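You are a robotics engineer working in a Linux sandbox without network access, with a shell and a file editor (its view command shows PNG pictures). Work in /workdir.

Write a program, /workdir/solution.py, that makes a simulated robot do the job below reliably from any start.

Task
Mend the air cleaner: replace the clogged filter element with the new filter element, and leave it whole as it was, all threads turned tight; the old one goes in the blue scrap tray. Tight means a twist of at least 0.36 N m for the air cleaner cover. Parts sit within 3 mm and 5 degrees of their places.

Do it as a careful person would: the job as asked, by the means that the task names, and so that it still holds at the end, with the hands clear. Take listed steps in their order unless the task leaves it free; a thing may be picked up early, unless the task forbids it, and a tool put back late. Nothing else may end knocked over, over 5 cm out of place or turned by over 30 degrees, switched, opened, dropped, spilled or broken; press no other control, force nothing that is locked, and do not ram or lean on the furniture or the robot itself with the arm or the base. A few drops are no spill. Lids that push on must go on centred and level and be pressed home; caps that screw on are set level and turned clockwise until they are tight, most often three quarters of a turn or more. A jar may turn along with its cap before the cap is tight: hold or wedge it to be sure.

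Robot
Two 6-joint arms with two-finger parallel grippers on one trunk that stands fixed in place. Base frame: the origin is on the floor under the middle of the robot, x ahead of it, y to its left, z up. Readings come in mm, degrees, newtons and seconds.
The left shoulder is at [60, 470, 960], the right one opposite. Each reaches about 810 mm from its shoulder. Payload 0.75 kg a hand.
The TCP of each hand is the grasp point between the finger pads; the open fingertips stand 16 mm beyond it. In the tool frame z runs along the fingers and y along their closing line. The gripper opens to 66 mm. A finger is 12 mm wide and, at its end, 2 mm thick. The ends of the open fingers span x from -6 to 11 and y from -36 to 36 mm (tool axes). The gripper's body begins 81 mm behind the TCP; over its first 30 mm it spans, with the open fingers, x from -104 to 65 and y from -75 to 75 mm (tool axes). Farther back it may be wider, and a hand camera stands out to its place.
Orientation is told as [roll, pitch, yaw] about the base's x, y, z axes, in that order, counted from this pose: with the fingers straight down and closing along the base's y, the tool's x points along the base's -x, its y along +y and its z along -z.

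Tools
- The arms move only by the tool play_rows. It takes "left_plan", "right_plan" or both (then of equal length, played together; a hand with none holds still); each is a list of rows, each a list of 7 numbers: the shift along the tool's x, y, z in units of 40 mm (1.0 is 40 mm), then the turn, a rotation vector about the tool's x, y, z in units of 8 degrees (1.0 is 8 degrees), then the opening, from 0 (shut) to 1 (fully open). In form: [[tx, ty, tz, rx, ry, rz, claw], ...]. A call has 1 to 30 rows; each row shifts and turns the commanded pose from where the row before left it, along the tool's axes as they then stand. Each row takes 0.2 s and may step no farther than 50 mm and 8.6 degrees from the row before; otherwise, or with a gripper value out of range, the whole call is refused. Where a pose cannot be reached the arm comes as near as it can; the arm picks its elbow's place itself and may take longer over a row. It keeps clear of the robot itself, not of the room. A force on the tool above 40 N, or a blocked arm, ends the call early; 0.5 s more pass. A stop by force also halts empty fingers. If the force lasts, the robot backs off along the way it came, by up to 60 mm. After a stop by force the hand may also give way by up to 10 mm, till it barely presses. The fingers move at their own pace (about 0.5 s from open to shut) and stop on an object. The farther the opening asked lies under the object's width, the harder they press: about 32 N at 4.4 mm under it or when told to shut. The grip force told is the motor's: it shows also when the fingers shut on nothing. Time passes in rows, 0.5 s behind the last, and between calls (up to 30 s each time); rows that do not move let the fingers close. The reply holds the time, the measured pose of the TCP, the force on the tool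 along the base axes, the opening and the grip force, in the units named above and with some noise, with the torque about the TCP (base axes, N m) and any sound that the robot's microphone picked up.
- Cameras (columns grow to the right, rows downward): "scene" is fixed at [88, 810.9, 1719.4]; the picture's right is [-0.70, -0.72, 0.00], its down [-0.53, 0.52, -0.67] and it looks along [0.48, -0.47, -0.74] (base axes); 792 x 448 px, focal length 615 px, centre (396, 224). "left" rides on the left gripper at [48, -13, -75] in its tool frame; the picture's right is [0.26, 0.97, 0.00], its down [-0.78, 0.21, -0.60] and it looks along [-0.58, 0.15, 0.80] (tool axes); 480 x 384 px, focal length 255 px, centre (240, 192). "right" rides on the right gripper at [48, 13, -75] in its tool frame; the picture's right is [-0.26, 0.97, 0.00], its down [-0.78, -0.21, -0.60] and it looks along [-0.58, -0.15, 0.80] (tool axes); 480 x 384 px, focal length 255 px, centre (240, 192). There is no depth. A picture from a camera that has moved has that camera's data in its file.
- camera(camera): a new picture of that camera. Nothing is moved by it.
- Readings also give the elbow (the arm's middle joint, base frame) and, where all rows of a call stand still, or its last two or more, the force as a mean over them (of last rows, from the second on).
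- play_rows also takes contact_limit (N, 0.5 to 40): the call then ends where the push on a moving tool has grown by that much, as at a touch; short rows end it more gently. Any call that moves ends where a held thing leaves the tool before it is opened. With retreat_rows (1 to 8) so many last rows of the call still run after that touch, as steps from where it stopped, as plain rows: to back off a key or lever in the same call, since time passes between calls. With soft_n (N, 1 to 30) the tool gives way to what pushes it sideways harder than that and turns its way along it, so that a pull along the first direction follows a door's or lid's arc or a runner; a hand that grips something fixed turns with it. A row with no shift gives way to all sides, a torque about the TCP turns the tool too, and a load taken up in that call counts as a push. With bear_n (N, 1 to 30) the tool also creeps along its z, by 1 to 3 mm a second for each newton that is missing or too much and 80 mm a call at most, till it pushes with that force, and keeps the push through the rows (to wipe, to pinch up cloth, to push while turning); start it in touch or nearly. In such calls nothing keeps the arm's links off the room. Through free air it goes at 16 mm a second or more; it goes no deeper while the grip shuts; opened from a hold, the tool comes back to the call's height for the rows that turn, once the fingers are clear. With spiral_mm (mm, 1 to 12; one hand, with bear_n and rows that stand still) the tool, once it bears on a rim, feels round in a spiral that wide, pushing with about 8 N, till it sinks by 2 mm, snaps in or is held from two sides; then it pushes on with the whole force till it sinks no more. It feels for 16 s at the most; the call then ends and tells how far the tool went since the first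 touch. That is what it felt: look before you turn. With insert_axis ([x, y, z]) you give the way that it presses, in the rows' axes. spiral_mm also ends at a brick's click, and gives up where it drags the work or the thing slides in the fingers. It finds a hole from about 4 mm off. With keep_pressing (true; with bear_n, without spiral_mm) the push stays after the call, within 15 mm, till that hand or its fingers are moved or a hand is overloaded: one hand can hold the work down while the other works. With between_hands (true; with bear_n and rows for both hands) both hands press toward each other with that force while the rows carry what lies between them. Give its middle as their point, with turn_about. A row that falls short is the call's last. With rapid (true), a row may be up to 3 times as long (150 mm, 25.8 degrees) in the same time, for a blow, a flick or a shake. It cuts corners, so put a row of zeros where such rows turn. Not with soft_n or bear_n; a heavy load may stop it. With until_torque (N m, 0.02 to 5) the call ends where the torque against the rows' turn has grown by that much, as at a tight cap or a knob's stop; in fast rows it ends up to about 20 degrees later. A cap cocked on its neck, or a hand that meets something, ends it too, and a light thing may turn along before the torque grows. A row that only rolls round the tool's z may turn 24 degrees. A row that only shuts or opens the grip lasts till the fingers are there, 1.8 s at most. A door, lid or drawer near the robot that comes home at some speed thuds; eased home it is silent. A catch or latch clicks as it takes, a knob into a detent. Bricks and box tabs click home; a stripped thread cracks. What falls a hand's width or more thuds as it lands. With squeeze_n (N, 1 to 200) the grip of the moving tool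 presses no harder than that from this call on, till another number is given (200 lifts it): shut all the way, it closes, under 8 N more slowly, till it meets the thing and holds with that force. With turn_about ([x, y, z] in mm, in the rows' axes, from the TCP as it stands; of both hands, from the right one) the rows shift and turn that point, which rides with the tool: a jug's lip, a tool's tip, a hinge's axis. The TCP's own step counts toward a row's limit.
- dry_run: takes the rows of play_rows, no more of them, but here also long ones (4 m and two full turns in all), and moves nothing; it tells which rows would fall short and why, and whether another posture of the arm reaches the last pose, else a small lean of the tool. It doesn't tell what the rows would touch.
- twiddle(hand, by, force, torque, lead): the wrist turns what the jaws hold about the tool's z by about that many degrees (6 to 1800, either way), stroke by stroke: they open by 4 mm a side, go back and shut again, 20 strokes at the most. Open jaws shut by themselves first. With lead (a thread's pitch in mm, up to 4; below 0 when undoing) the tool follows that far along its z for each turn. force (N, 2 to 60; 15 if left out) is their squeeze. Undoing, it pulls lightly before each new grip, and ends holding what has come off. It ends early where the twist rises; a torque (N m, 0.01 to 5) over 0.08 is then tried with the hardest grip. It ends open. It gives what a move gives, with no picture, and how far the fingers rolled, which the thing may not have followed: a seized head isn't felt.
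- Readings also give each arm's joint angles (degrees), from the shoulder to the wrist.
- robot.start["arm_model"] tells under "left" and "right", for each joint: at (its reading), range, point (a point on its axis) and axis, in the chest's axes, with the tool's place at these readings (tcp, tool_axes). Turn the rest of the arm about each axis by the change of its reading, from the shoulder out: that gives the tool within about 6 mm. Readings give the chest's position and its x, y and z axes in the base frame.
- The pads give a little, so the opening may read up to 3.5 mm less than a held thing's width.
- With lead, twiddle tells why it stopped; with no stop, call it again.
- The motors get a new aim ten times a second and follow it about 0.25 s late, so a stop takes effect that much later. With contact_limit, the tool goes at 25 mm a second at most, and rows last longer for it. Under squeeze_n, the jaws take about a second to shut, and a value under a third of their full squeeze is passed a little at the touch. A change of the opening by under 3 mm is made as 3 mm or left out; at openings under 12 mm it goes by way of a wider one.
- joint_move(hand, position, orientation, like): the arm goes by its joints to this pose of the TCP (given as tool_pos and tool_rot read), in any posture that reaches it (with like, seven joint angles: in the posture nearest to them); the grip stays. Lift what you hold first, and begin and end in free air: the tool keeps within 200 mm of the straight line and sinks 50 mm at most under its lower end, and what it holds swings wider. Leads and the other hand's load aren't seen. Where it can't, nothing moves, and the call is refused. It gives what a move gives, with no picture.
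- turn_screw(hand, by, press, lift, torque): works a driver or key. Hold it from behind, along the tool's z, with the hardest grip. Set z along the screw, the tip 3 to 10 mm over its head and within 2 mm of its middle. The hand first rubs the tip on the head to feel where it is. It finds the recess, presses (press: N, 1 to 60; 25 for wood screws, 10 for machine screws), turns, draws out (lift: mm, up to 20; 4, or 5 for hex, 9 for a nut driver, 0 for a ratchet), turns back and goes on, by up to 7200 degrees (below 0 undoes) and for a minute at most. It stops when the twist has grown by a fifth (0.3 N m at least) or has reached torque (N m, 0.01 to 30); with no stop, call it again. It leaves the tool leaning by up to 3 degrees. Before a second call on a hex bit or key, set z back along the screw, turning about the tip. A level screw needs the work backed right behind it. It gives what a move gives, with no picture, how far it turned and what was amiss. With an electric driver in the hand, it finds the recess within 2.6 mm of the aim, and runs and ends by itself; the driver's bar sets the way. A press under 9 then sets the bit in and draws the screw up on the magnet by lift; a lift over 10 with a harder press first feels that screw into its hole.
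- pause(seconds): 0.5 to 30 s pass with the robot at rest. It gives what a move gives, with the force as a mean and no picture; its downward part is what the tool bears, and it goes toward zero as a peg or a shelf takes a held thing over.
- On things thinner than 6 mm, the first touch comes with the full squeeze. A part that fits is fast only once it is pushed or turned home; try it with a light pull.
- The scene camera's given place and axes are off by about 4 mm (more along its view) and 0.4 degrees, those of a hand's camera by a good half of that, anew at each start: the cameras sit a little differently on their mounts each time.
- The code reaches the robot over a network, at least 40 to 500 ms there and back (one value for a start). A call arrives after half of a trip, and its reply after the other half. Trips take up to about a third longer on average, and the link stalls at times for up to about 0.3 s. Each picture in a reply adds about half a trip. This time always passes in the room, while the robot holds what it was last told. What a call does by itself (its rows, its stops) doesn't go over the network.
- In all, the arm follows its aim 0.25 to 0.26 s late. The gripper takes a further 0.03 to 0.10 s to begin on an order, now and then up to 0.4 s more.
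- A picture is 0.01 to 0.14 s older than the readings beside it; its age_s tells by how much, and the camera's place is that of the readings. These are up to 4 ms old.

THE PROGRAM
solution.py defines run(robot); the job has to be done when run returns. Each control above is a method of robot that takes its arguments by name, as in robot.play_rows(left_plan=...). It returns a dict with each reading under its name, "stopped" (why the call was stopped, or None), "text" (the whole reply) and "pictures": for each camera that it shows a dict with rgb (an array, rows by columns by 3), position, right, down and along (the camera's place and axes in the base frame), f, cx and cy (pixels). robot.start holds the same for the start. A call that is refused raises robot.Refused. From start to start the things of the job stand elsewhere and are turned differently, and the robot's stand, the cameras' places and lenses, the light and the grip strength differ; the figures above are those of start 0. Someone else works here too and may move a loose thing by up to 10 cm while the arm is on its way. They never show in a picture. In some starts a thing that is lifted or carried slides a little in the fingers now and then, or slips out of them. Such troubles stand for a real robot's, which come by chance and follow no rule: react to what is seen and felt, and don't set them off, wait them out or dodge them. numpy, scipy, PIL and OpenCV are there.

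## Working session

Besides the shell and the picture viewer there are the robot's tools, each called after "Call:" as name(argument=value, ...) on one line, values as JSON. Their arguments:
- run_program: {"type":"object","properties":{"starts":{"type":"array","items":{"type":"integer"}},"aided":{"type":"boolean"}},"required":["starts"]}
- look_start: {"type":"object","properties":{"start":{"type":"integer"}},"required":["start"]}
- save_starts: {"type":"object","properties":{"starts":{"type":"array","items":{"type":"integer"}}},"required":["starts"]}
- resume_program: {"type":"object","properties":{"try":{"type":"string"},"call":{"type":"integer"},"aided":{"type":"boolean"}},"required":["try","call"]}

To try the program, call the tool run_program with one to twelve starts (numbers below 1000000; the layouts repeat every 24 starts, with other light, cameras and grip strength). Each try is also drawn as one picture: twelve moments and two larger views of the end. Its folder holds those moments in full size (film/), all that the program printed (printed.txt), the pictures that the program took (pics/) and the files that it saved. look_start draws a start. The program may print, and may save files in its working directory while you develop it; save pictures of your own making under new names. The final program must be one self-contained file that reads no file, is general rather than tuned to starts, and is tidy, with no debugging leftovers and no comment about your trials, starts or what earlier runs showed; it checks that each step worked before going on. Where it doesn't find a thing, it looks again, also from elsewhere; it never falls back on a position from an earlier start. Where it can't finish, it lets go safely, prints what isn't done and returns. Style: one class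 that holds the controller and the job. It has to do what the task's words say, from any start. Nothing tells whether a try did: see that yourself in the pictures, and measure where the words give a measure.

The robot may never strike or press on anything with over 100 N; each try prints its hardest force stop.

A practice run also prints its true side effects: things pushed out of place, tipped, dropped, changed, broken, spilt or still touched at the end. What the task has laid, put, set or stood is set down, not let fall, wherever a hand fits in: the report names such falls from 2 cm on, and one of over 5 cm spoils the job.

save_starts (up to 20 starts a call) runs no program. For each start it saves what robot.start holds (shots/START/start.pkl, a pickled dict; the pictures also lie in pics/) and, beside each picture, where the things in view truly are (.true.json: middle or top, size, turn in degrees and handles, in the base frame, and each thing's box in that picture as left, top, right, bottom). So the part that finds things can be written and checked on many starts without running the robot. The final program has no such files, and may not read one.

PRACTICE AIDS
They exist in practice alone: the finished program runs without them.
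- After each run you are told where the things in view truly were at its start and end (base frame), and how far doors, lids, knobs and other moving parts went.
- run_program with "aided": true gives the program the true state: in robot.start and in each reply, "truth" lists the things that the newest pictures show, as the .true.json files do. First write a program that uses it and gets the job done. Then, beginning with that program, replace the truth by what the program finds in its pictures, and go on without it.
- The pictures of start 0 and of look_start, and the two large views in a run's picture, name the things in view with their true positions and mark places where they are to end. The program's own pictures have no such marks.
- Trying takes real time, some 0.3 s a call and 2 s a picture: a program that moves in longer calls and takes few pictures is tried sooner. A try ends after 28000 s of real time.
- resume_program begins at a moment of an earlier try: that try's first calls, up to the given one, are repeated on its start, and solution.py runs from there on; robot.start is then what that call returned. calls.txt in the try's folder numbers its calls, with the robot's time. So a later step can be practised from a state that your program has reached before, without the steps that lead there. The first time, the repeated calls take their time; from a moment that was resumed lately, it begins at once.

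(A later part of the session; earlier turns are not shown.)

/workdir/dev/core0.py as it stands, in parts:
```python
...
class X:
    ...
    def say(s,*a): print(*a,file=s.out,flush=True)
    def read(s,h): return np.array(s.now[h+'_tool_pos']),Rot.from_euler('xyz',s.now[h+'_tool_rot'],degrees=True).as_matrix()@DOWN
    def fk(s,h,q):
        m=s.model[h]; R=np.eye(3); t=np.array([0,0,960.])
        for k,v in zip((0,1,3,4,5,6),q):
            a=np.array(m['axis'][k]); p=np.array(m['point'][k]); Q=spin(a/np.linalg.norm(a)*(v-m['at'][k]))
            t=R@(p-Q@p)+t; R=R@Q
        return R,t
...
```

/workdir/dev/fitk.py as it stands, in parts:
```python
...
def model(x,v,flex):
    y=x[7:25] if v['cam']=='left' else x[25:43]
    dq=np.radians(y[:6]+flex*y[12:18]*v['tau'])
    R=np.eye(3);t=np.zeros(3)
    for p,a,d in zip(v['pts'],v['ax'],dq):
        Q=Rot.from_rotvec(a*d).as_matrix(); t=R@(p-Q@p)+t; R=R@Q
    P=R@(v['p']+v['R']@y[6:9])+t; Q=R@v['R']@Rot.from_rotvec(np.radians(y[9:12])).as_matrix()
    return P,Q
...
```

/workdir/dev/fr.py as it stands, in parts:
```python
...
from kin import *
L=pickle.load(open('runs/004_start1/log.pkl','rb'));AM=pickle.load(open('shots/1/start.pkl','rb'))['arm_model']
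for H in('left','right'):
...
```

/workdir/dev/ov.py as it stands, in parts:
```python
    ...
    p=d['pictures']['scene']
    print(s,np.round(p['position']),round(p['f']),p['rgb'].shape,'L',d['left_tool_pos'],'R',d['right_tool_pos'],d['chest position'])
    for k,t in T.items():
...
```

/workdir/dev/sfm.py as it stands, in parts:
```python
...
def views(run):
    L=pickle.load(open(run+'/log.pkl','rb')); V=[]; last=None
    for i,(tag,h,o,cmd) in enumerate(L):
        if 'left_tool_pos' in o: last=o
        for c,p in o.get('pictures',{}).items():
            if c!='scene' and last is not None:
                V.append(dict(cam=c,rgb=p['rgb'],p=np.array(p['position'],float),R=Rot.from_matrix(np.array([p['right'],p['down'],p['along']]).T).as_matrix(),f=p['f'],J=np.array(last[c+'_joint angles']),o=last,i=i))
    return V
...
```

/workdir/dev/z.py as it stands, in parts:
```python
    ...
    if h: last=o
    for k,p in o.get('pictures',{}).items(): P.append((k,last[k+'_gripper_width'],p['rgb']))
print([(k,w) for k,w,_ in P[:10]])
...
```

View /workdir/dev/a.jpg

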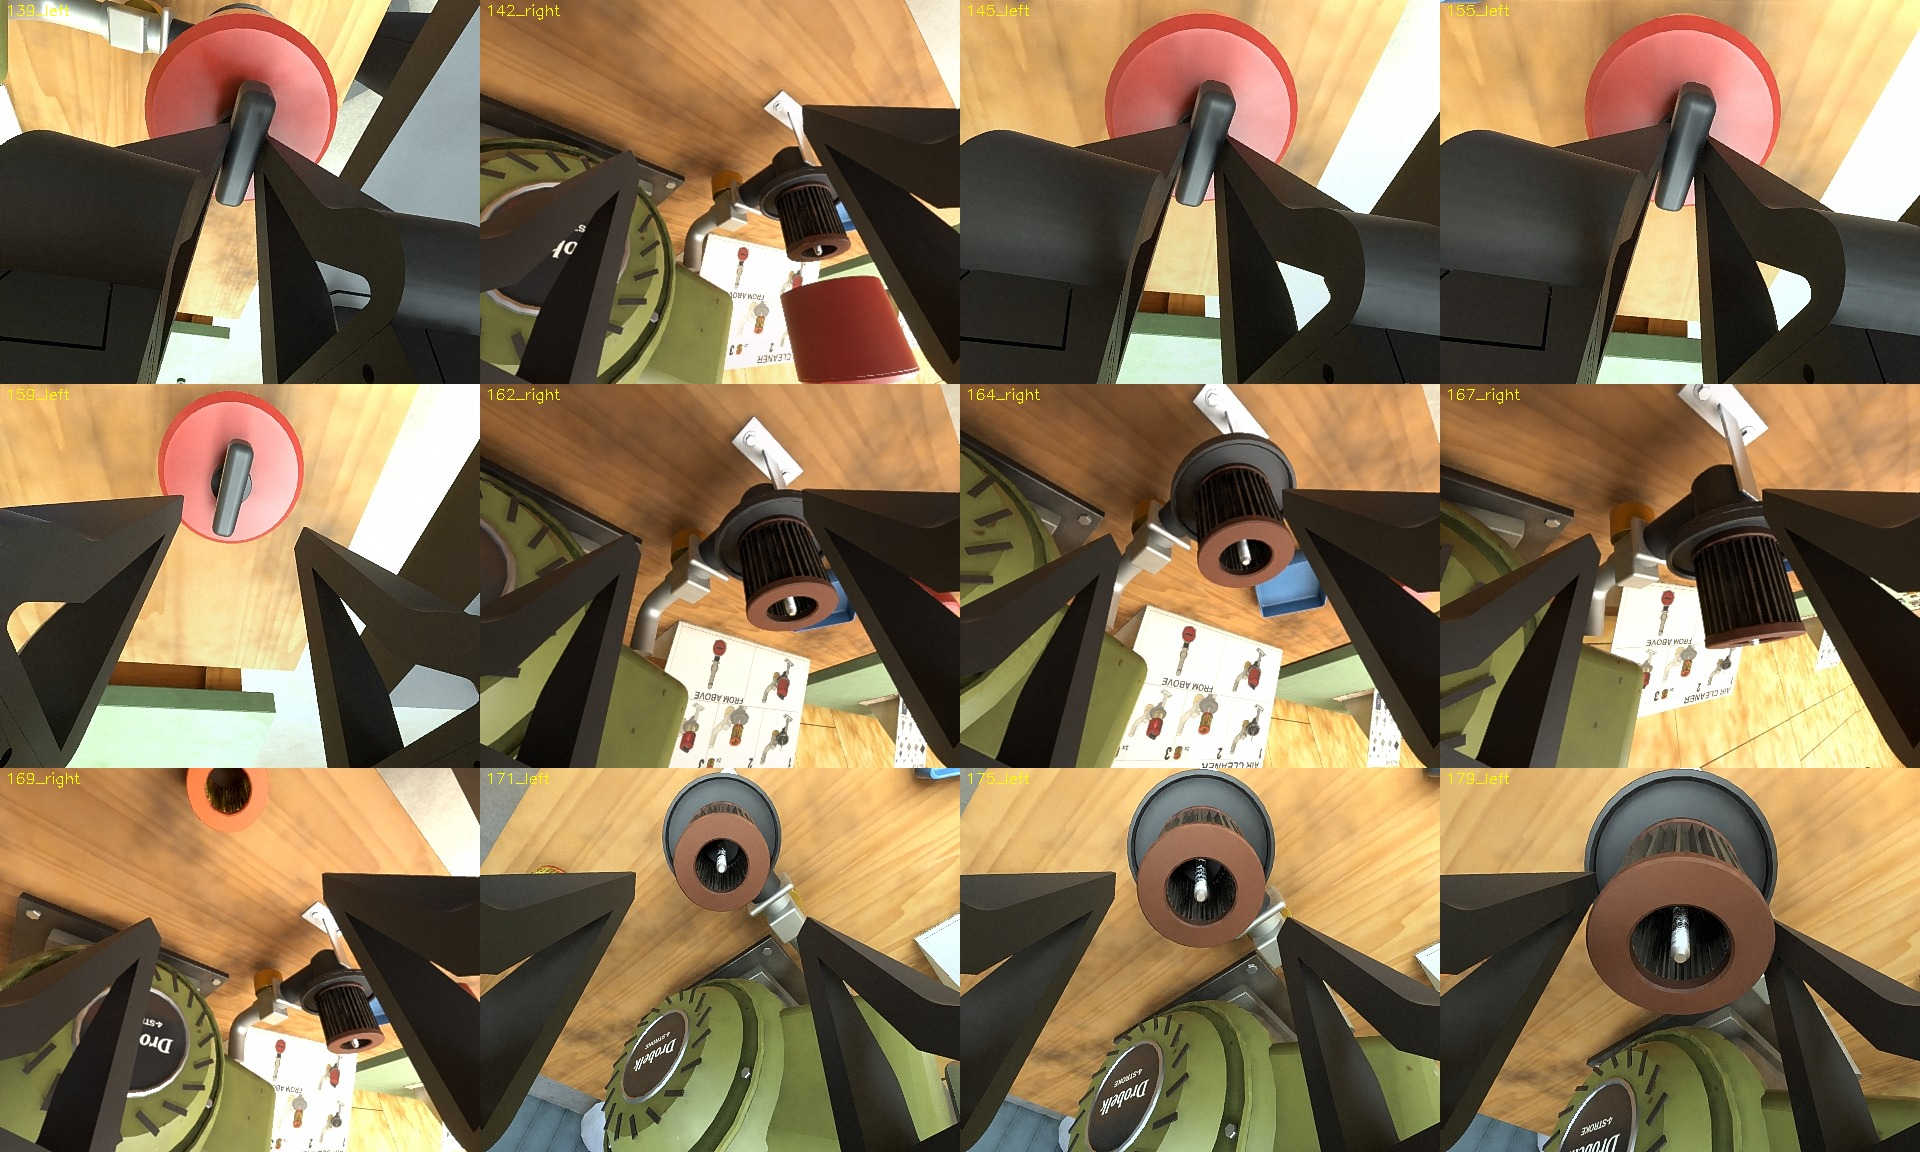

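View /workdir/dev/b.jpg

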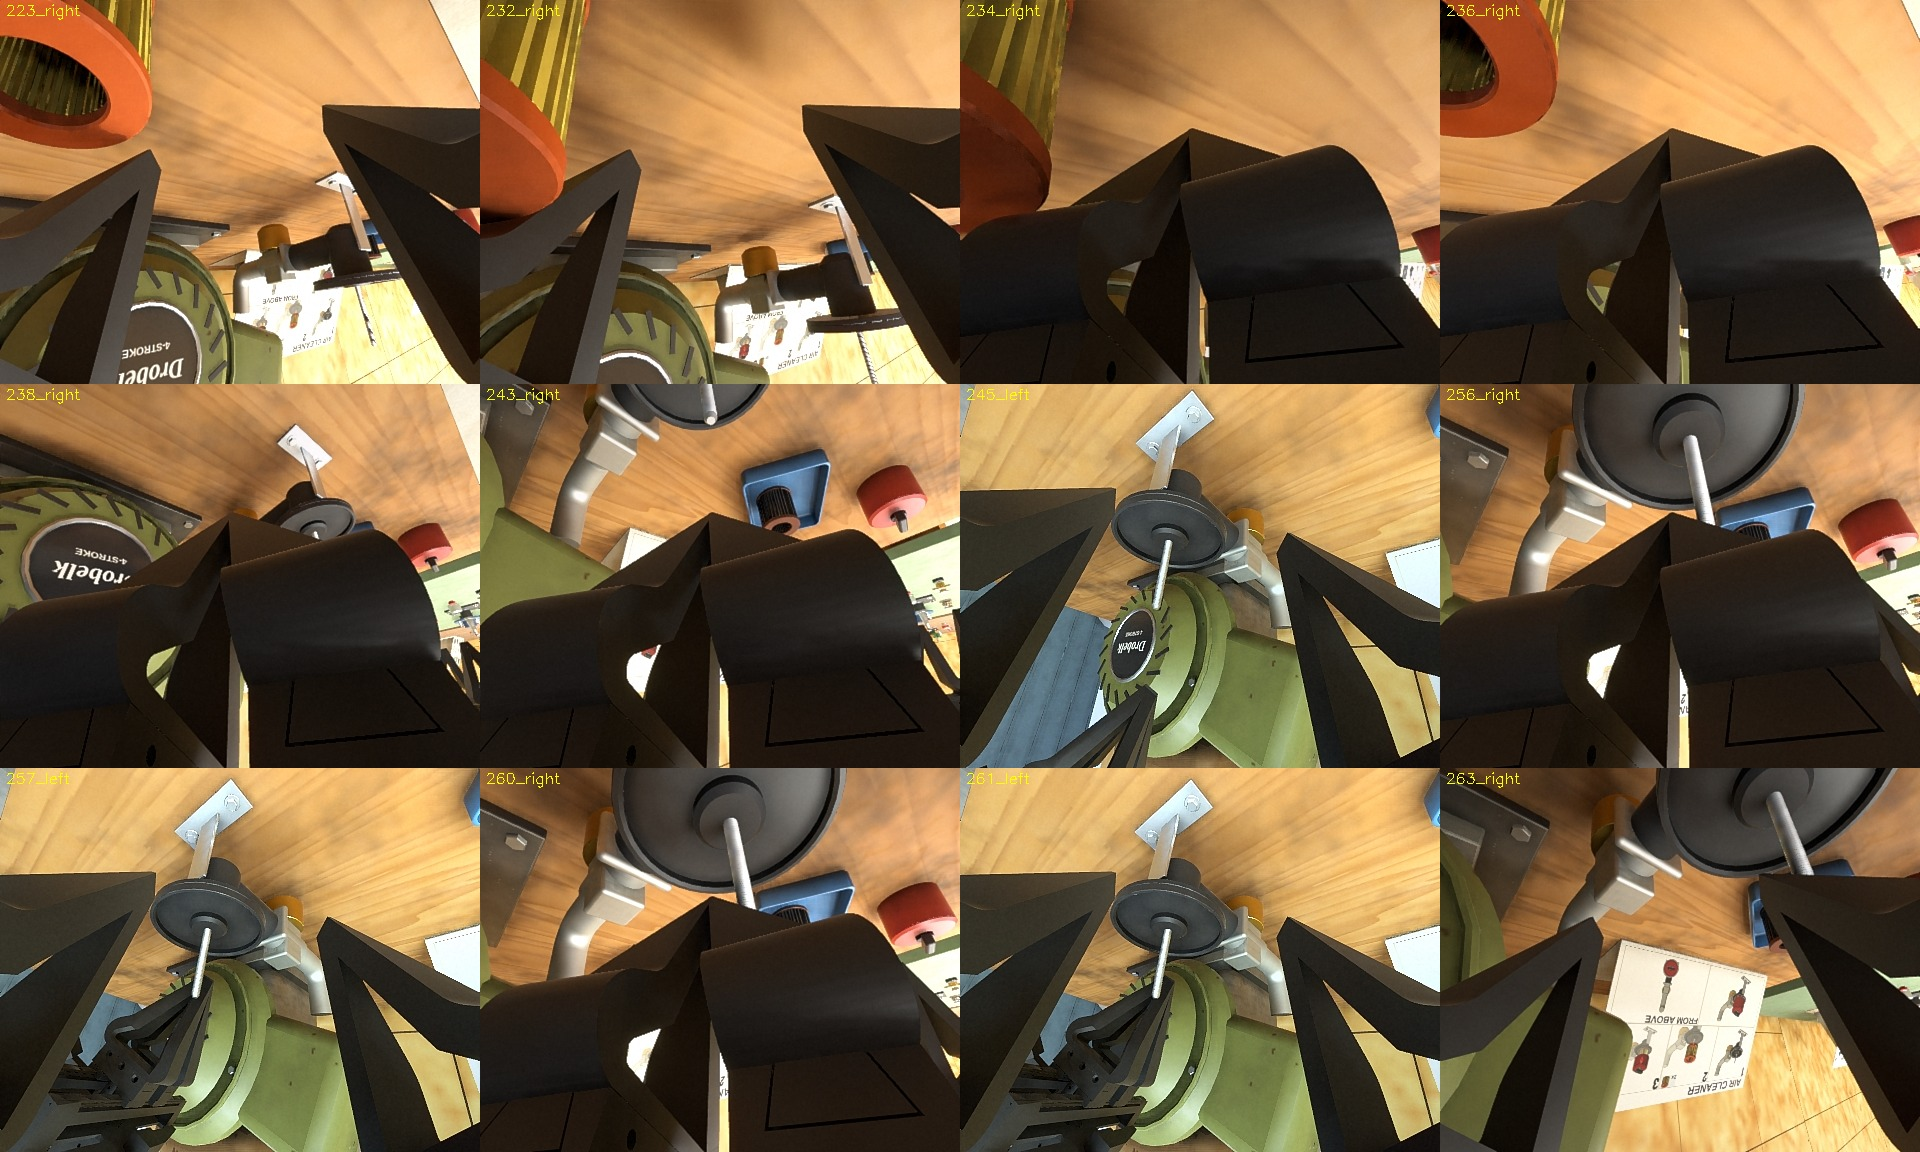

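```bash
cd /workdir; cat > dev/t.py <<'E'
import pickle,json,glob,numpy as np,cv2
from scipy.spatial.transform import Rotation as Rot
np.set_printoptions(precision=2,suppress=True,linewidth=200)
D=np.diag([-1.,1,-1]); ims=[]
for n in range(40):
    s=pickle.load(open(f'shots/{n}/start.pkl','rb'))
    if n==0: print(s.keys()); print({k:v for k,v in s['pictures']['left'].items() if k!='rgb'}); print(json.load(open('shots/0/pics/000_scene.true.json')))
    o=[]
    for h in('left','right'):
        p=s['pictures'][h]; R=Rot.from_euler('xyz',s[h+'_tool_rot'],degrees=True).as_matrix()@D
        o+=[R.T@(np.array(p['position'])-s[h+'_tool_pos']),R.T@p['along'],round(p['f'],1),p['cx'],p['cy'],s['arm_model'][h]['point'][1]]
    if n<8 or n%8==0: print(n,s['chest position'],*o,s['pictures']['scene']['f'],s['pictures']['scene']['rgb'].shape)
    if n<24:
        p=s['pictures']['scene']; X,Y=np.meshgrid(np.arange(900,100,-4.),np.arange(800,-800,-4.),indexing='ij')
        q=(np.dstack([X,Y,X*0+740])-p['position'])@np.array([p['right'],p['down'],p['along']]).T
        u=(q[...,:2]/q[...,2:]*p['f']+[p['cx'],p['cy']]).astype(np.float32)
        im=cv2.remap(np.asarray(p['rgb'])[:,:,::-1].copy(),u[...,0],u[...,1],1)
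        for x in(200,400,600): cv2.line(im,(0,(900-x)//4),(400,(900-x)//4),(0,255,0),1)
        for y in(-400,0,400): cv2.line(im,((800-y)//4,0),((800-y)//4,200),(0,255,0),1)
        cv2.putText(im,str(n),(5,15),0,.6,(0,255,255),2); ims.append(im)
cv2.imwrite('dev/a.jpg',np.vstack([np.hstack(ims[i:i+4]) for i in range(0,24,4)]),[1,90])
E
python dev/t.py
```

```text
dict_keys(['stopped', 'text', 'clock', 'left_tool_pos', 'left_tool_rot', 'left_wrist_force', 'left_wrist_torque', 'left_gripper_width', 'left_finger_force', 'left_joint angles', 'left_elbow', 'right_tool_pos', 'right_tool_rot', 'right_wrist_force', 'right_wrist_torque', 'right_gripper_width', 'right_finger_force', 'right_joint angles', 'right_elbow', 'chest position', 'chest axes', 'pictures', 'arm_model'])
{'position': array([ 248.6,  181.5, 1192.1]), 'right': array([-0.25,  0.97,  0.01]), 'down': array([0.78, 0.2 , 0.59]), 'along': array([ 0.57,  0.16, -0.81]), 'f': 254.7, 'cx': 240.0, 'cy': 192.0, 'age_s': 0.05}
{'time_s': 0.0, 'things': [{'name': 'new filter element', 'centre': [518.0, -96.0, 771.0], 'size': [58.0, 58.0, 62.0], 'yaw': -20.0, 'tilt': 0, 'foot_top_z': [740.0, 802.0], 'box': [544, 181, 576, 220]}, {'name': 'air cleaner cover', 'centre': [470.0, 140.0, 900.0], 'size': [82.0, 82.0, 88.0], 'yaw': -90.0, 'tilt': 0, 'foot_top_z': [856.0, 944.0], 'box': [492, 205, 542, 261]}, {'name': 'intake scrap', 'top': [443.0, 313.0, 744.0], 'size': [144.0, 114.0], 'yaw': -117.0}, {'name': 'blue scrap tray', 'centre': [443.0, 313.0, 755.0], 'size': [150.0, 120.0, 30.0], 'yaw': -117.0, 'tilt': 0, 'foot_top_z': [740.0, 770.0], 'box': [411, 299, 510, 380]}]}
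0 [0.0, 0.1, 959.9] [ 47.37 -12.98 -74.61] [-0.58  0.15  0.8 ] 254.7 240.0 192.0 [60.0, 470.0, 0.0] [ 48.5   11.83 -74.82] [-0.58 -0.15  0.8 ] 254.7 240.0 192.0 [60.0, -470.0, 0.0] 615.4 (448, 792, 3)
1 [0.0, -0.0, 960.1] [ 47.94 -12.48 -74.64] [-0.58  0.15  0.8 ] 254.7 240.0 192.0 [60.0, 470.0, 0.0] [ 48.1   14.13 -74.49] [-0.58 -0.15  0.8 ] 254.7 240.0 192.0 [60.0, -470.0, 0.0] 615.4 (448, 792, 3)
2 [-0.1, 0.0, 960.1] [ 47.75 -12.28 -74.57] [-0.58  0.15  0.8 ] 254.7 240.0 192.0 [60.0, 470.0, 0.0] [ 46.57  11.91 -74.74] [-0.58 -0.15  0.8 ] 254.7 240.0 192.0 [60.0, -470.0, 0.0] 615.4 (448, 792, 3)
3 [-0.0, 0.0, 959.9] [ 47.86 -12.8  -74.44] [-0.58  0.15  0.8 ] 254.7 240.0 192.0 [60.0, 470.0, 0.0] [ 47.9   14.11 -74.71] [-0.58 -0.15  0.8 ] 254.7 240.0 192.0 [60.0, -470.0, 0.0] 495.7 (448, 792, 3)
4 [0.2, 0.2, 960.0] [ 47.59 -12.57 -74.38] [-0.58  0.15  0.8 ] 254.7 240.0 192.0 [60.0, 470.0, 0.0] [ 47.51  11.12 -74.82] [-0.58 -0.15  0.8 ] 254.7 240.0 192.0 [60.0, -470.0, 0.0] 615.4 (448, 792, 3)
5 [0.1, -0.1, 960.3] [ 47.43 -12.9  -74.43] [-0.58  0.15  0.8 ] 254.7 240.0 192.0 [60.0, 470.0, 0.0] [ 49.02  11.91 -74.76] [-0.58 -0.15  0.8 ] 254.7 240.0 192.0 [60.0, -470.0, 0.0] 530.7 (448, 792, 3)
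6 [-0.0, -0.1, 959.8] [ 47.46 -13.23 -74.63] [-0.58  0.15  0.8 ] 254.7 240.0 192.0 [60.0, 470.0, 0.0] [ 49.37  12.4  -74.46] [-0.58 -0.15  0.8 ] 254.7 240.0 192.0 [60.0, -470.0, 0.0] 615.4 (448, 792, 3)
7 [0.0, 0.1, 959.8] [ 47.73 -12.79 -74.44] [-0.58  0.15  0.8 ] 254.7 240.0 192.0 [60.0, 470.0, 0.0] [ 48.3   13.89 -74.81] [-0.58 -0.15  0.8 ] 254.7 240.0 192.0 [60.0, -470.0, 0.0] 615.4 (448, 792, 3)
8 [0.1, 0.3, 959.9] [ 47.77 -13.09 -74.41] [-0.58  0.15  0.8 ] 254.7 240.0 192.0 [60.0, 470.0, 0.0] [ 47.67  14.39 -75.  ] [-0.58 -0.15  0.8 ] 254.7 240.0 192.0 [60.0, -470.0, 0.0] 584.5 (448, 792, 3)
16 [0.2, 0.0, 960.0] [ 47.6  -12.66 -74.45] [-0.58  0.15  0.8 ] 254.7 240.0 192.0 [60.0, 470.0, 0.0] [ 46.28  12.15 -74.83] [-0.58 -0.15  0.8 ] 254.7 240.0 192.0 [60.0, -470.0, 0.0] 566.7 (448, 792, 3)
24 [0.1, -0.0, 959.9] [ 47.6 -12.5 -74.8] [-0.58  0.15  0.8 ] 254.7 240.0 192.0 [60.0, 470.0, 0.0] [ 47.26  13.61 -74.55] [-0.58 -0.15  0.8 ] 254.7 240.0 192.0 [60.0, -470.0, 0.0] 615.4 (448, 792, 3)
32 [-0.1, -0.1, 960.0] [ 47.87 -12.95 -74.83] [-0.58  0.15  0.8 ] 254.7 240.0 192.0 [60.0, 470.0, 0.0] [ 47.97  14.22 -74.67] [-0.58 -0.15  0.8 ] 254.7 240.0 192.0 [60.0, -470.0, 0.0] 615.4 (448, 792, 3)
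```

View /workdir/dev/a.jpg

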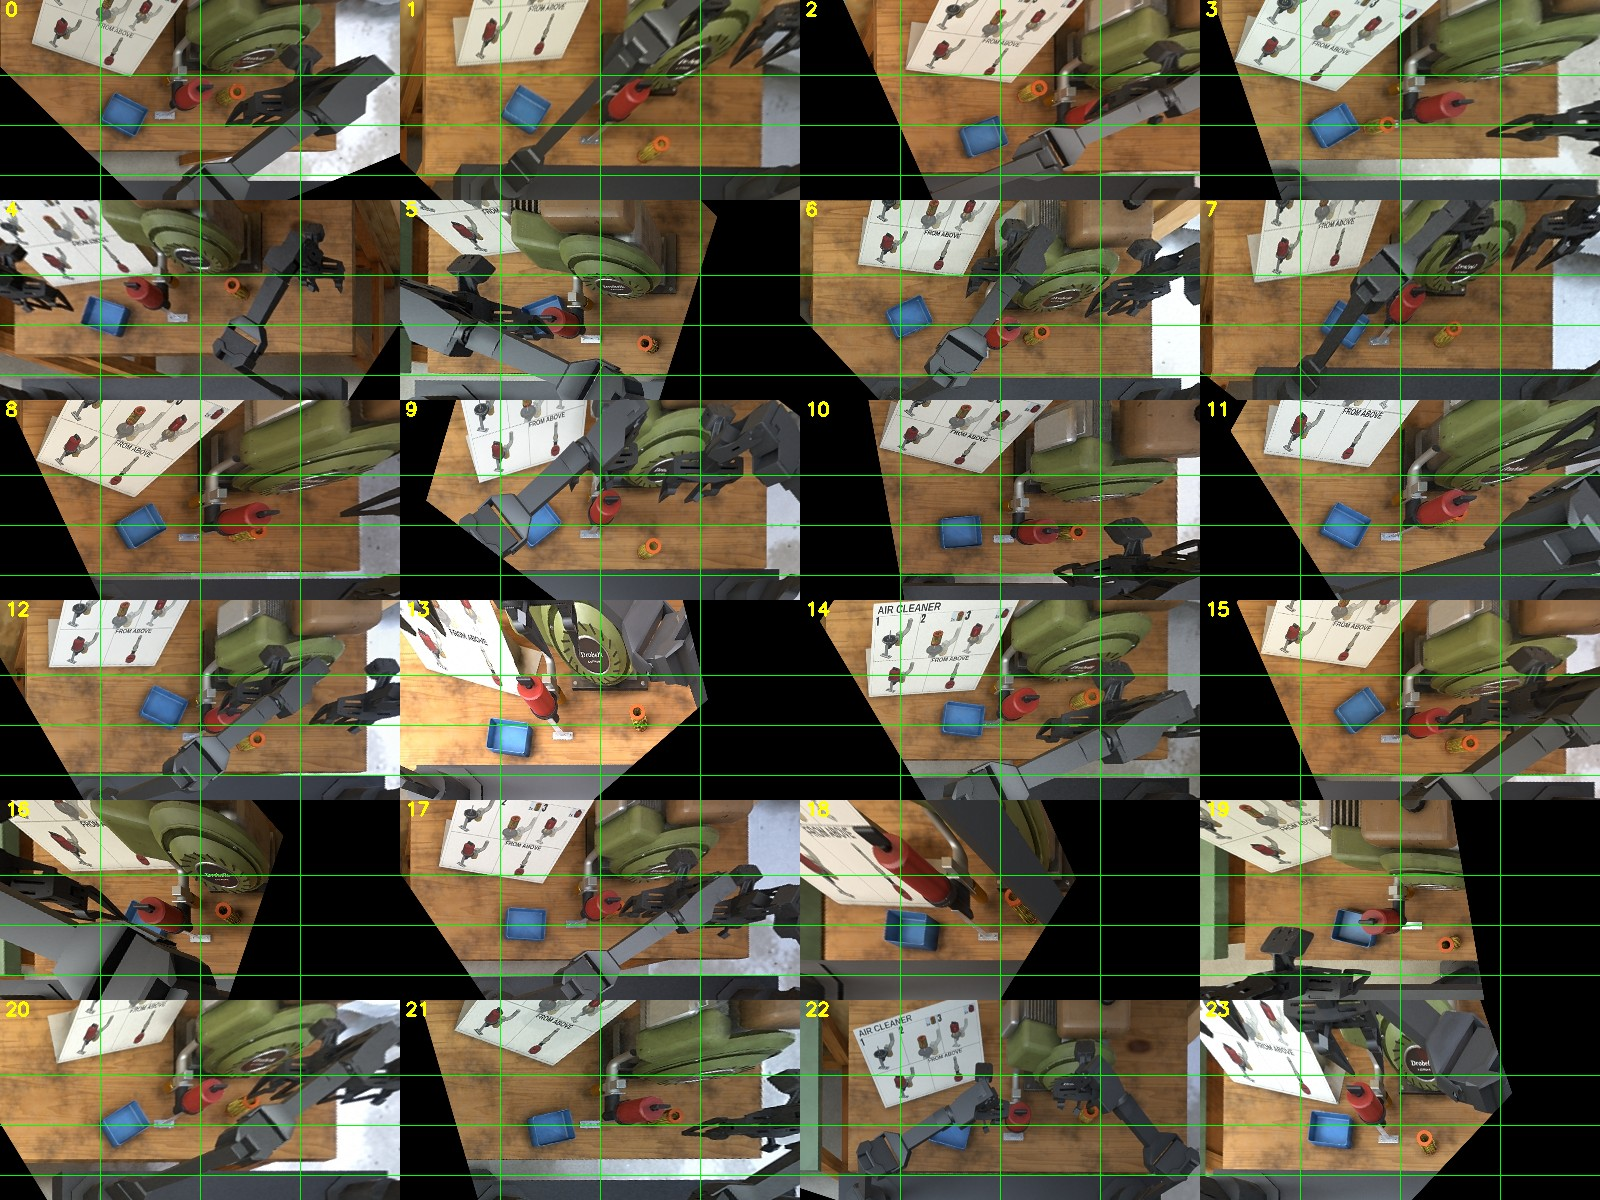

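```bash
cd /workdir; cat > dev/t.py <<'E'
import pickle,json,glob,numpy as np,cv2
from scipy.spatial.transform import Rotation as Rot
np.set_printoptions(precision=2,suppress=True,linewidth=200)
D=np.diag([-1.,1,-1])
for run in('004','006','008','009'):
    L=pickle.load(open(f'runs/{run}_start1/log.pkl','rb')); now=None; M={'left':[],'right':[]}
    for tag,h,o,c in L:
        if 'left_tool_pos' in o: now=o
        for h,p in o.get('pictures',{}).items():
            if h!='scene' and now:
                R=Rot.from_euler('xyz',now[h+'_tool_rot'],degrees=True).as_matrix()@D
                M[h].append(np.r_[R.T@(np.array(p['position'])-now[h+'_tool_pos']),Rot.from_matrix(R.T@np.array([p['right'],p['down'],p['along']]).T).as_rotvec(degrees=True)])
    for h in M: print(run,h,len(M[h]),np.median(M[h],0),np.median(np.abs(M[h]-np.median(M[h],0)),0),np.std(M[h],0))
M={'left':[],'right':[]}
for n in range(40):
    s=pickle.load(open(f'shots/{n}/start.pkl','rb'))
    for h in M:
        p=s['pictures'][h]; R=Rot.from_euler('xyz',s[h+'_tool_rot'],degrees=True).as_matrix()@D
        M[h].append(np.r_[R.T@(np.array(p['position'])-s[h+'_tool_pos']),Rot.from_matrix(R.T@np.array([p['right'],p['down'],p['along']]).T).as_rotvec(degrees=True),s[h+'_tool_rot'],s[h+'_tool_pos']])
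for h in M: print(h,np.mean(M[h],0),np.std(M[h],0),M[h][1],np.min(M[h],0),np.max(M[h],0),sep='\n')
L=pickle.load(open(f'runs/006_start1/log.pkl','rb'))
ims=[p['rgb'] for t,h,o,c in L for p in o.get('pictures',{}).values()][:10]
cv2.imwrite('dev/a.jpg',np.vstack([np.hstack([ims[i][:,:,::-1] for i in r]) for r in((0,1,2,3),(5,6,7,8))]))
print([ (k,v) for k,v in L[2][2].items() if k!='pictures'])
E
python dev/t.py
```

```text
004 left 30 [ 47.8  -12.65 -74.63 -31.13 -23.9   72.43] [0.11 0.09 0.17 0.07 0.02 0.01] [0.18 0.15 0.21 0.07 0.05 0.03]
004 right 18 [ 47.06  13.65 -74.61 -25.77 -33.34 100.83] [0.08 0.13 0.15 0.04 0.03 0.02] [0.21 0.17 0.21 0.04 0.03 0.03]
006 left 15 [ 47.79 -12.56 -74.56 -31.22 -23.93  72.44] [0.14 0.07 0.05 0.05 0.05 0.02] [0.14 0.16 0.12 0.08 0.06 0.06]
006 right 5 [ 47.12  13.81 -74.81 -25.73 -33.28 100.82] [0.03 0.08 0.01 0.02 0.02 0.03] [0.04 0.11 0.06 0.02 0.02 0.03]
008 left 9 [ 47.83 -12.5  -74.66 -31.15 -23.95  72.44] [0.2  0.1  0.14 0.07 0.06 0.02] [0.3  0.15 0.4  0.08 0.06 0.04]
008 right 10 [ 46.85  13.61 -74.67 -25.76 -33.4  100.82] [0.53 0.12 0.14 0.06 0.04 0.03] [0.53 0.15 0.27 0.1  0.07 0.05]
009 left 7 [ 47.98 -12.81 -74.58 -31.14 -23.87  72.46] [0.1  0.08 0.22 0.04 0.01 0.02] [0.5  0.12 0.39 0.08 0.08 0.03]
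009 right 12 [ 47.04  13.6  -74.46 -25.78 -33.33 100.82] [0.2  0.11 0.25 0.05 0.01 0.02] [0.27 0.14 0.35 0.08 0.06 0.06]
left
[  47.64  -12.73  -74.59  -31.16  -23.98   72.44    0.66    0.54   -0.18  296.95  172.76 1106.41]
[ 0.18  0.22  0.17  0.06  0.07  0.05  0.1   0.09  0.08 19.29 56.11 20.99]
[  47.94  -12.48  -74.64  -31.25  -23.88   72.46    0.6     0.6    -0.2   307.3   175.   1093.2 ]
[  47.23  -13.23  -75.04  -31.35  -24.12   72.34    0.4     0.4    -0.3   258.9    32.7  1092.1 ]
[  48.    -12.15  -74.22  -31.03  -23.87   72.56    0.9     0.7     0.1   331.9   294.8  1171.6 ]
right
[  47.94   12.83  -74.73  -25.69  -33.38  100.81   -0.64    0.53    0.18  289.06 -141.52 1100.  ]
[  0.92   1.12   0.15   0.06   0.07   0.05   0.38   0.25   0.12  24.77 153.1   17.72]
[  48.1    14.13  -74.49  -25.74  -33.26  100.83   -0.8     0.5     0.2   276.8   -81.8  1092.6 ]
[  45.85   10.82  -75.05  -25.87  -33.51  100.71   -0.9     0.2    -0.2   258.5  -665.   1083.1 ]
[  49.39   14.54  -74.35  -25.57  -33.22  100.92    0.9     1.5     0.3   379.4   -26.   1157.2 ]
[('stopped', None), ('text', 'taken'), ('taken', ''), ('truth', [{'name': 'new filter element', 'centre': [288.0, -180.0, 771.0], 'size': [58.0, 58.0, 62.0], 'yaw': -71.0, 'tilt': 0, 'foot_top_z': [740.0, 802.0]}, {'name': 'air cleaner cover', 'centre': [370.0, 40.0, 900.0], 'size': [82.0, 82.0, 88.0], 'yaw': -90.0, 'tilt': 0, 'foot_top_z': [856.0, 944.0]}, {'name': 'intake scrap', 'top': [454.0, 310.0, 744.0], 'size': [144.0, 114.0], 'yaw': -120.0}, {'name': 'blue scrap tray', 'centre': [454.0, 310.0, 755.0], 'size': [150.0, 120.0, 30.0], 'yaw': -120.0, 'tilt': 0, 'foot_top_z': [740.0, 770.0]}])]
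```

View /workdir/dev/a.jpg

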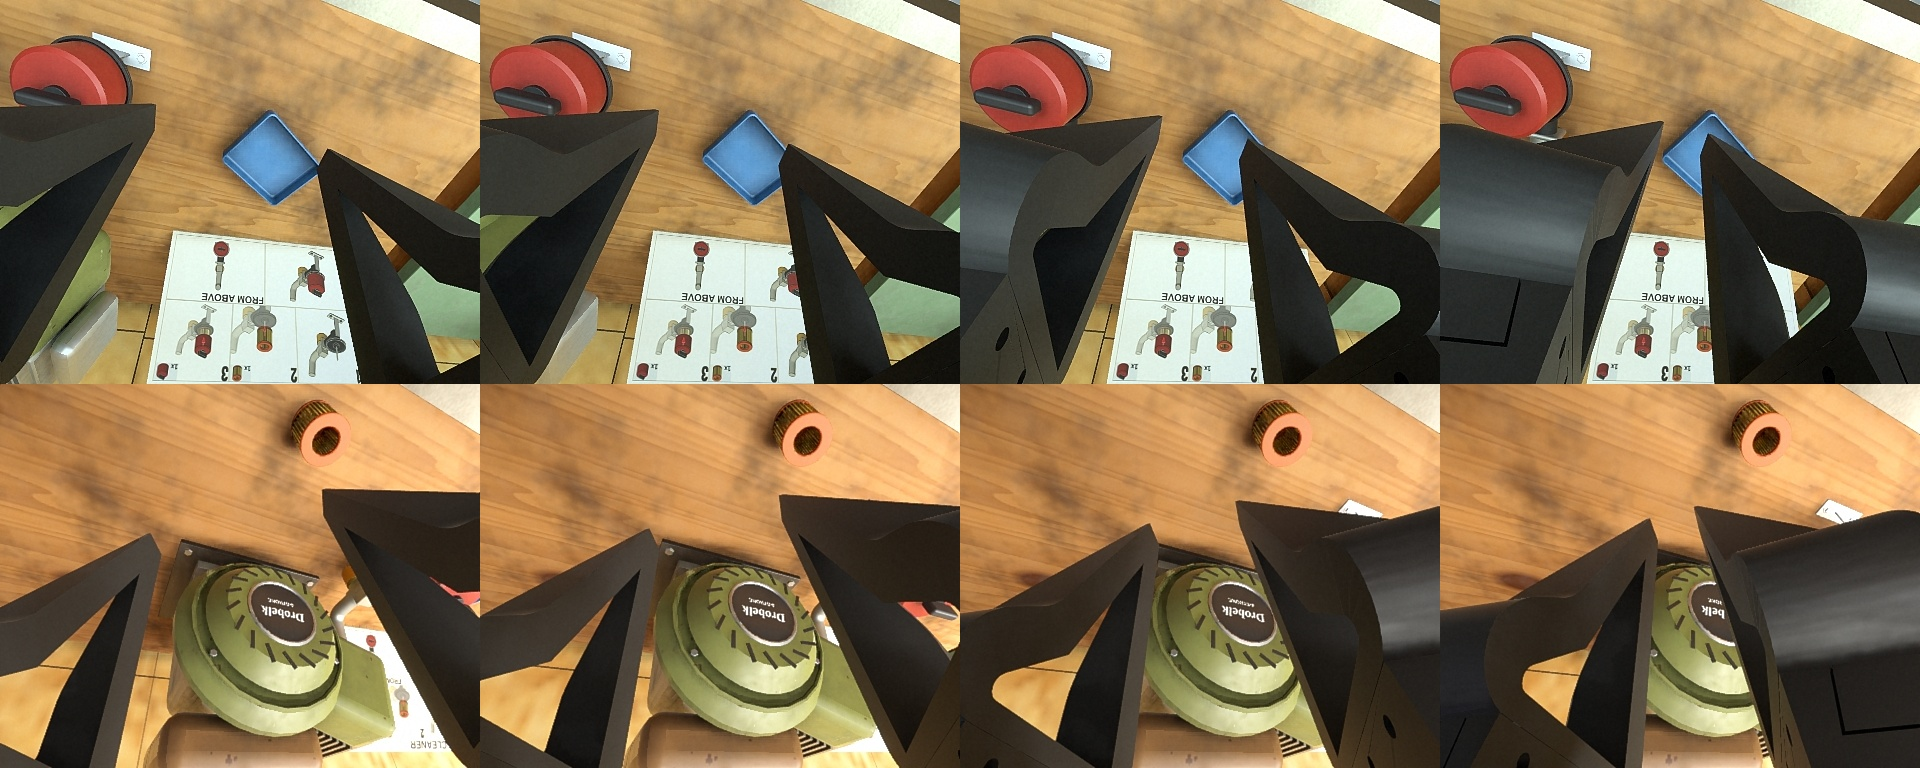

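```bash
cd /workdir; cat > dev/t.py <<'E'
import pickle,json,glob,numpy as np,cv2
from scipy.spatial.transform import Rotation as Rot
np.set_printoptions(precision=2,suppress=True,linewidth=200)
D=np.diag([-1.,1,-1])
for run in('004',):
    L=pickle.load(open(f'runs/{run}_start1/log.pkl','rb')); now=None
    for tag,h,o,c in L:
        if 'left_tool_pos' in o: now=o
        for h,p in o.get('pictures',{}).items():
            if h=='right' and now:
                R=Rot.from_euler('xyz',now[h+'_tool_rot'],degrees=True).as_matrix()@D
                d=np.array(p['position'])-now[h+'_tool_pos']-R@[47.7,12.7,-74.6]
                print(now[h+'_tool_rot'],now[h+'_tool_pos'],d,R.T@d)
E
python dev/t.py; python - <<'E'
import pickle,sys,numpy as np
sys.path.insert(0,'/workdir/dev')
from core0 import *
from scipy.spatial.transform import Rotation as Rot
class R: pass
import os; os.chdir('/tmp')
for n in range(10):
    r=R(); r.start=pickle.load(open(f'/workdir/shots/{n}/start.pkl','rb')); x=X(r); x.model=r.start['arm_model']
    o=[]
    for h in('left','right'):
        p,Rr=x.read(h); A,a=x.fk(h,np.delete(r.start[h+'_joint angles'],2)); t=A@np.array(x.model[h]['tcp'])+a
        c=r.start['pictures'][h]
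        o+=[np.round(p-t,2),np.round(np.array(c['position'])-Rr@[47.7,12.7*(1 if h=='right' else -1),-74.6]-t,2)]
    print(n,*o)
E
```

```text
[0.4, 0.0, 51.8] [284.0, -182.7, 1000.0] [-0.53  1.15  0.21] [-0.58  1.13 -0.21]
[0.3, -0.8, 51.9] [288.0, -177.7, 905.3] [-0.24  1.26  0.41] [-0.85  0.97 -0.39]
[0.3, -0.9, 52.0] [288.4, -177.2, 855.6] [-0.51  1.33  0.19] [-0.73  1.22 -0.18]
[0.6, -0.4, 11.9] [288.9, -176.5, 833.9] [-0.26  0.98  0.21] [ 0.05  1.02 -0.2 ]
[0.1, -14.6, 51.7] [287.4, -178.0, 846.3] [-0.57  1.1   0.31] [-0.57  1.13 -0.17]
[0.2, -29.9, 51.6] [267.4, -207.1, 838.2] [-0.45  1.04 -0.13] [-0.4   1.    0.38]
[-0.2, -45.5, 52.0] [251.7, -224.6, 825.0] [-0.56  0.87  0.27] [-0.43  0.98  0.05]
[-0.2, -29.3, 52.2] [247.3, -229.9, 896.1] [-0.6   1.15  0.33] [-0.63  1.18 -0.02]
[0.0, -19.9, 51.9] [287.1, -180.4, 1001.1] [-0.16  0.84  0.19] [-0.59  0.65  0.01]
[0.2, -19.7, 58.6] [330.8, -30.1, 1001.8] [-0.37  1.13  0.2 ] [-0.79  0.91  0.07]
[0.2, -19.6, 58.5] [352.1, 4.3, 1003.1] [-0.43  1.06  0.18] [-0.7   0.92  0.06]
[-0.1, -24.3, 58.7] [371.0, 39.0, 1002.2] [-0.41  1.    0.16] [-0.65  0.87  0.12]
[-0.1, -24.9, 58.7] [372.1, 41.1, 980.4] [-0.25  1.03  0.34] [-0.83  0.75  0.01]
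[0.1, -28.2, 58.7] [351.5, 8.5, 968.9] [-0.6   0.72  0.48] [-0.49  0.89 -0.27]
[-0.2, -38.6, 58.5] [332.1, -27.5, 951.3] [-0.77  1.07  0.29] [-0.58  1.22  0.09]
[-0.3, -38.7, 58.6] [319.6, -46.6, 914.1] [-0.25  0.93  0.26] [-0.68  0.7   0.21]
[0.0, -19.6, 58.4] [318.6, -49.4, 900.0] [-0.32  0.93  0.32] [-0.7   0.77 -0.1 ]
[0.1, 0.2, 56.3] [318.8, -78.8, 951.0] [-0.22  1.29  0.51] [-0.95  0.9  -0.51]
0 [ 0.3  0.4 -0.4] [ 0.6  0.1 -0.4] [-0.3 -0.4  0.1] [-1.1 -1.2  0.3]
1 [ 0.2 -0.2  0.1] [-0.   0.   0.1] [ 0.1 -0.2  0.3] [-0.3  1.2  0.2]
2 [ 0.   0.1 -0. ] [-0.   0.6 -0. ] [ 0.4 -0.4  0.1] [ 1.6 -1.2  0.2]
3 [ 0.   0.3 -0.1] [-0.1  0.2 -0.2] [ 0.4 -0.  -0.2] [ 0.2  1.4 -0.1]
4 [-0.  -0.1 -0.1] [ 0.1  0.1 -0.3] [-0.1  0.1  0.4] [ 0.1 -1.5  0.5]
5 [-0.2 -0.3  0.3] [ 0.1 -0.5  0.1] [0.2 0.  0.6] [-1.1 -0.8  0.7]
6 [-0.2  0.1 -0.3] [ 0.  -0.4 -0.3] [ 0.5  0.1 -0.2] [-1.2 -0.2 -0.3]
7 [-0.  -0.3 -0.2] [-0.1 -0.4 -0.4] [-0.3  0.3 -0.2] [-0.9  1.5  0. ]
8 [0.1 0.3 0.2] [ 0.1 -0.1  0.1] [-0.4 -0.2  0.1] [-0.3  1.5  0.4]
9 [ 0.1  0.3 -0.2] [-0.1  0.4 -0.1] [-0.3  0.1 -0.1] [-0.2  1.9 -0.4]
```

```bash
cd /workdir; cat > dev/t.py <<'E'
import pickle,numpy as np,cv2
from scipy.spatial.transform import Rotation as Rot
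from scipy.optimize import least_squares
np.set_printoptions(precision=1,suppress=True,linewidth=200)
Q={'left':Rot.from_rotvec([-31.16,-23.95,72.44],degrees=True).as_matrix(),'right':Rot.from_rotvec([-25.72,-33.35,100.82],degrees=True).as_matrix()}
P={'left':np.array([47.8,-12.65,-74.6])+Q['left']@[-.28,4.2,.49],'right':np.array([47.06,13.65,-74.6])+Q['right']@[-5.34,3.28,2.98]}
print(P)
def pr(h,X,s,w):
    X=np.array(X,float).reshape(-1,3); q=((X+[0,w/2,0])*[1,s,1]-P[h])@Q[h]; return q[:,:2]/np.maximum(q[:,2:],3)*254.7+[239.5,191.5]
def tri(obs):
    r=least_squares(lambda X:np.concatenate([pr(h,X,s,w)[0]-u for h,s,w,u in obs]),[0,0,0]); print(r.x,r.fun)
W=66.1,50,32.9,17.1
tri([('left',-1,w,u) for w,u in zip(W,[(155,104),(177,110),(201,116),(222,122)])]+[('left',1,w,u) for w,u in zip(W,[(327,149),(307,144),(288,139),(268,134)])]+[('right',1,w,u) for w,u in zip(W,[(323,105),(300,111),(277,117),(255,122)])]+[('right',-1,w,u) for w,u in zip(W,[(150,149),(170,145),(190,140),(209,135)])])
tri([('left',-1,w,u) for w,u in zip(W,[(154,130),(175,136),(198,141)])]+[('left',1,w,u) for w,u in zip(W,[(317,169),(299,164),(279,159)])]+[('right',1,66.1,(323,130)),('right',-1,66.1,(160,170))])
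L=pickle.load(open(f'runs/006_start1/log.pkl','rb'))
ims=[p['rgb'] for t,h,o,c in L for p in o.get('pictures',{}).values()][:10]
F=[[6,0,16],[-6,0,16],[16,0,-45],[-20,0,-45],[-30,0,-70],[15,35,-45],[10,45,-70],[25,1,-58],[25,22,-58],[15,0,-70]]
out=[]
for r,h in(((0,1,3,4),'left'),((5,6,8,9),'right')):
    row=[]
    for i,w in zip(r,(66.1,50,17.1,0)):
        im=(255*(ims[i][:,:,::-1]/255.)**.6).astype(np.uint8).copy()
        for s in(-1,1):
            u=pr(h,F,s,w).astype(np.int32); cv2.polylines(im,[cv2.convexHull(u)],True,(0,255,0))
            for k,p in enumerate(u): cv2.putText(im,str(k),tuple(p),0,.5,(0,255,255)); cv2.circle(im,tuple(p),2,(0,0,255),-1)
        row.append(im)
    out.append(np.hstack(row))
cv2.imwrite('dev/a.jpg',np.vstack(out))
E
python dev/t.py
```

```text
{'left': array([ 44.2, -12. , -76.7]), 'right': array([ 44.2,   7.4, -74.2])}
[11.3 -1.6  7.3] [ 1.4  0.2  4.   0.4  5.4  0.9  7.1  0.6  4.2 -0.5  3.8 -0.6  0.6 -1.3 -0.5 -1.6 16.3 -2.2 13.6 -1.7 10.1 -1.   8.4 -0.1  7.3 -0.3  8.5 -1.6 11.6 -2.4 14.5 -3. ]
[ 1.1 -1.5  9.7] [ 1.6 -0.3  3.2 -0.9  3.5 -0.3  0.9 -0.6  0.  -0.1 -0.6 -0.  15.6 -0.8 10.2 -0.8]
```

View /workdir/dev/a.jpg

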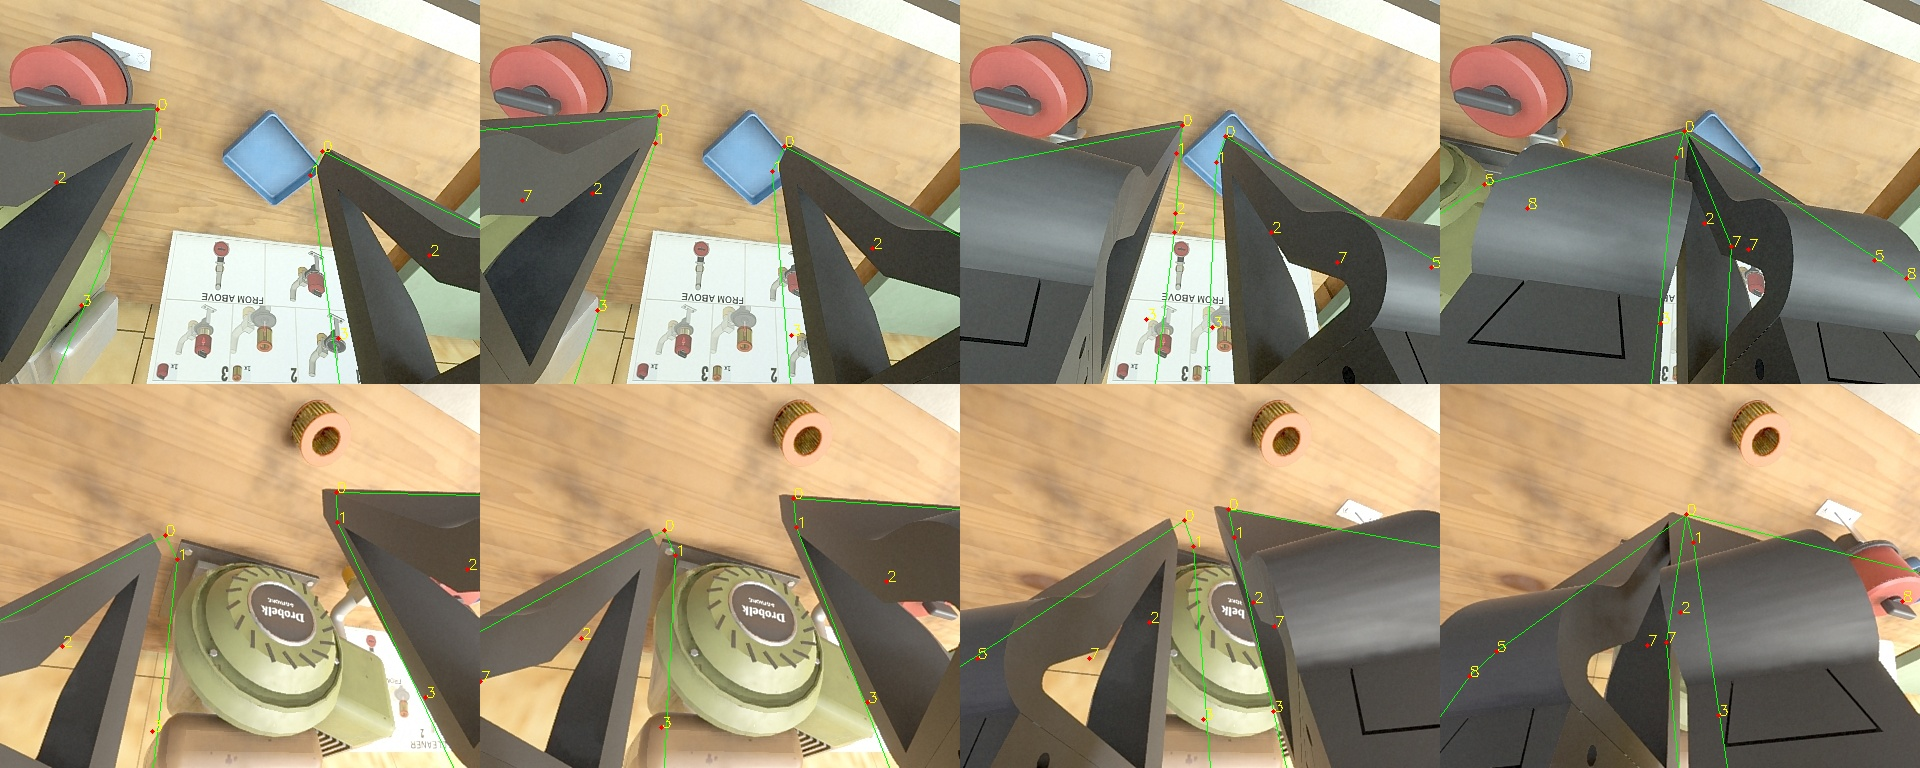

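```bash
cd /workdir; cat > dev/t.py <<'E'
import pickle,numpy as np,cv2
out=[]
for h in('left','right'):
    acc=[]
    for n in range(40):
        s=pickle.load(open(f'shots/{n}/start.pkl','rb')); im=np.asarray(s['pictures'][h]['rgb'])
        if h=='right': im=im[:,::-1]
        acc.append(im.max(2)<100)
    m=(np.mean(acc,0)*255).astype(np.uint8)
    out.append(cv2.resize(cv2.applyColorMap(m,cv2.COLORMAP_JET),None,fx=2,fy=2,interpolation=cv2.INTER_NEAREST))
cv2.imwrite('dev/a.jpg',np.hstack(out))
E
python dev/t.py
```

```text
(no output)
```

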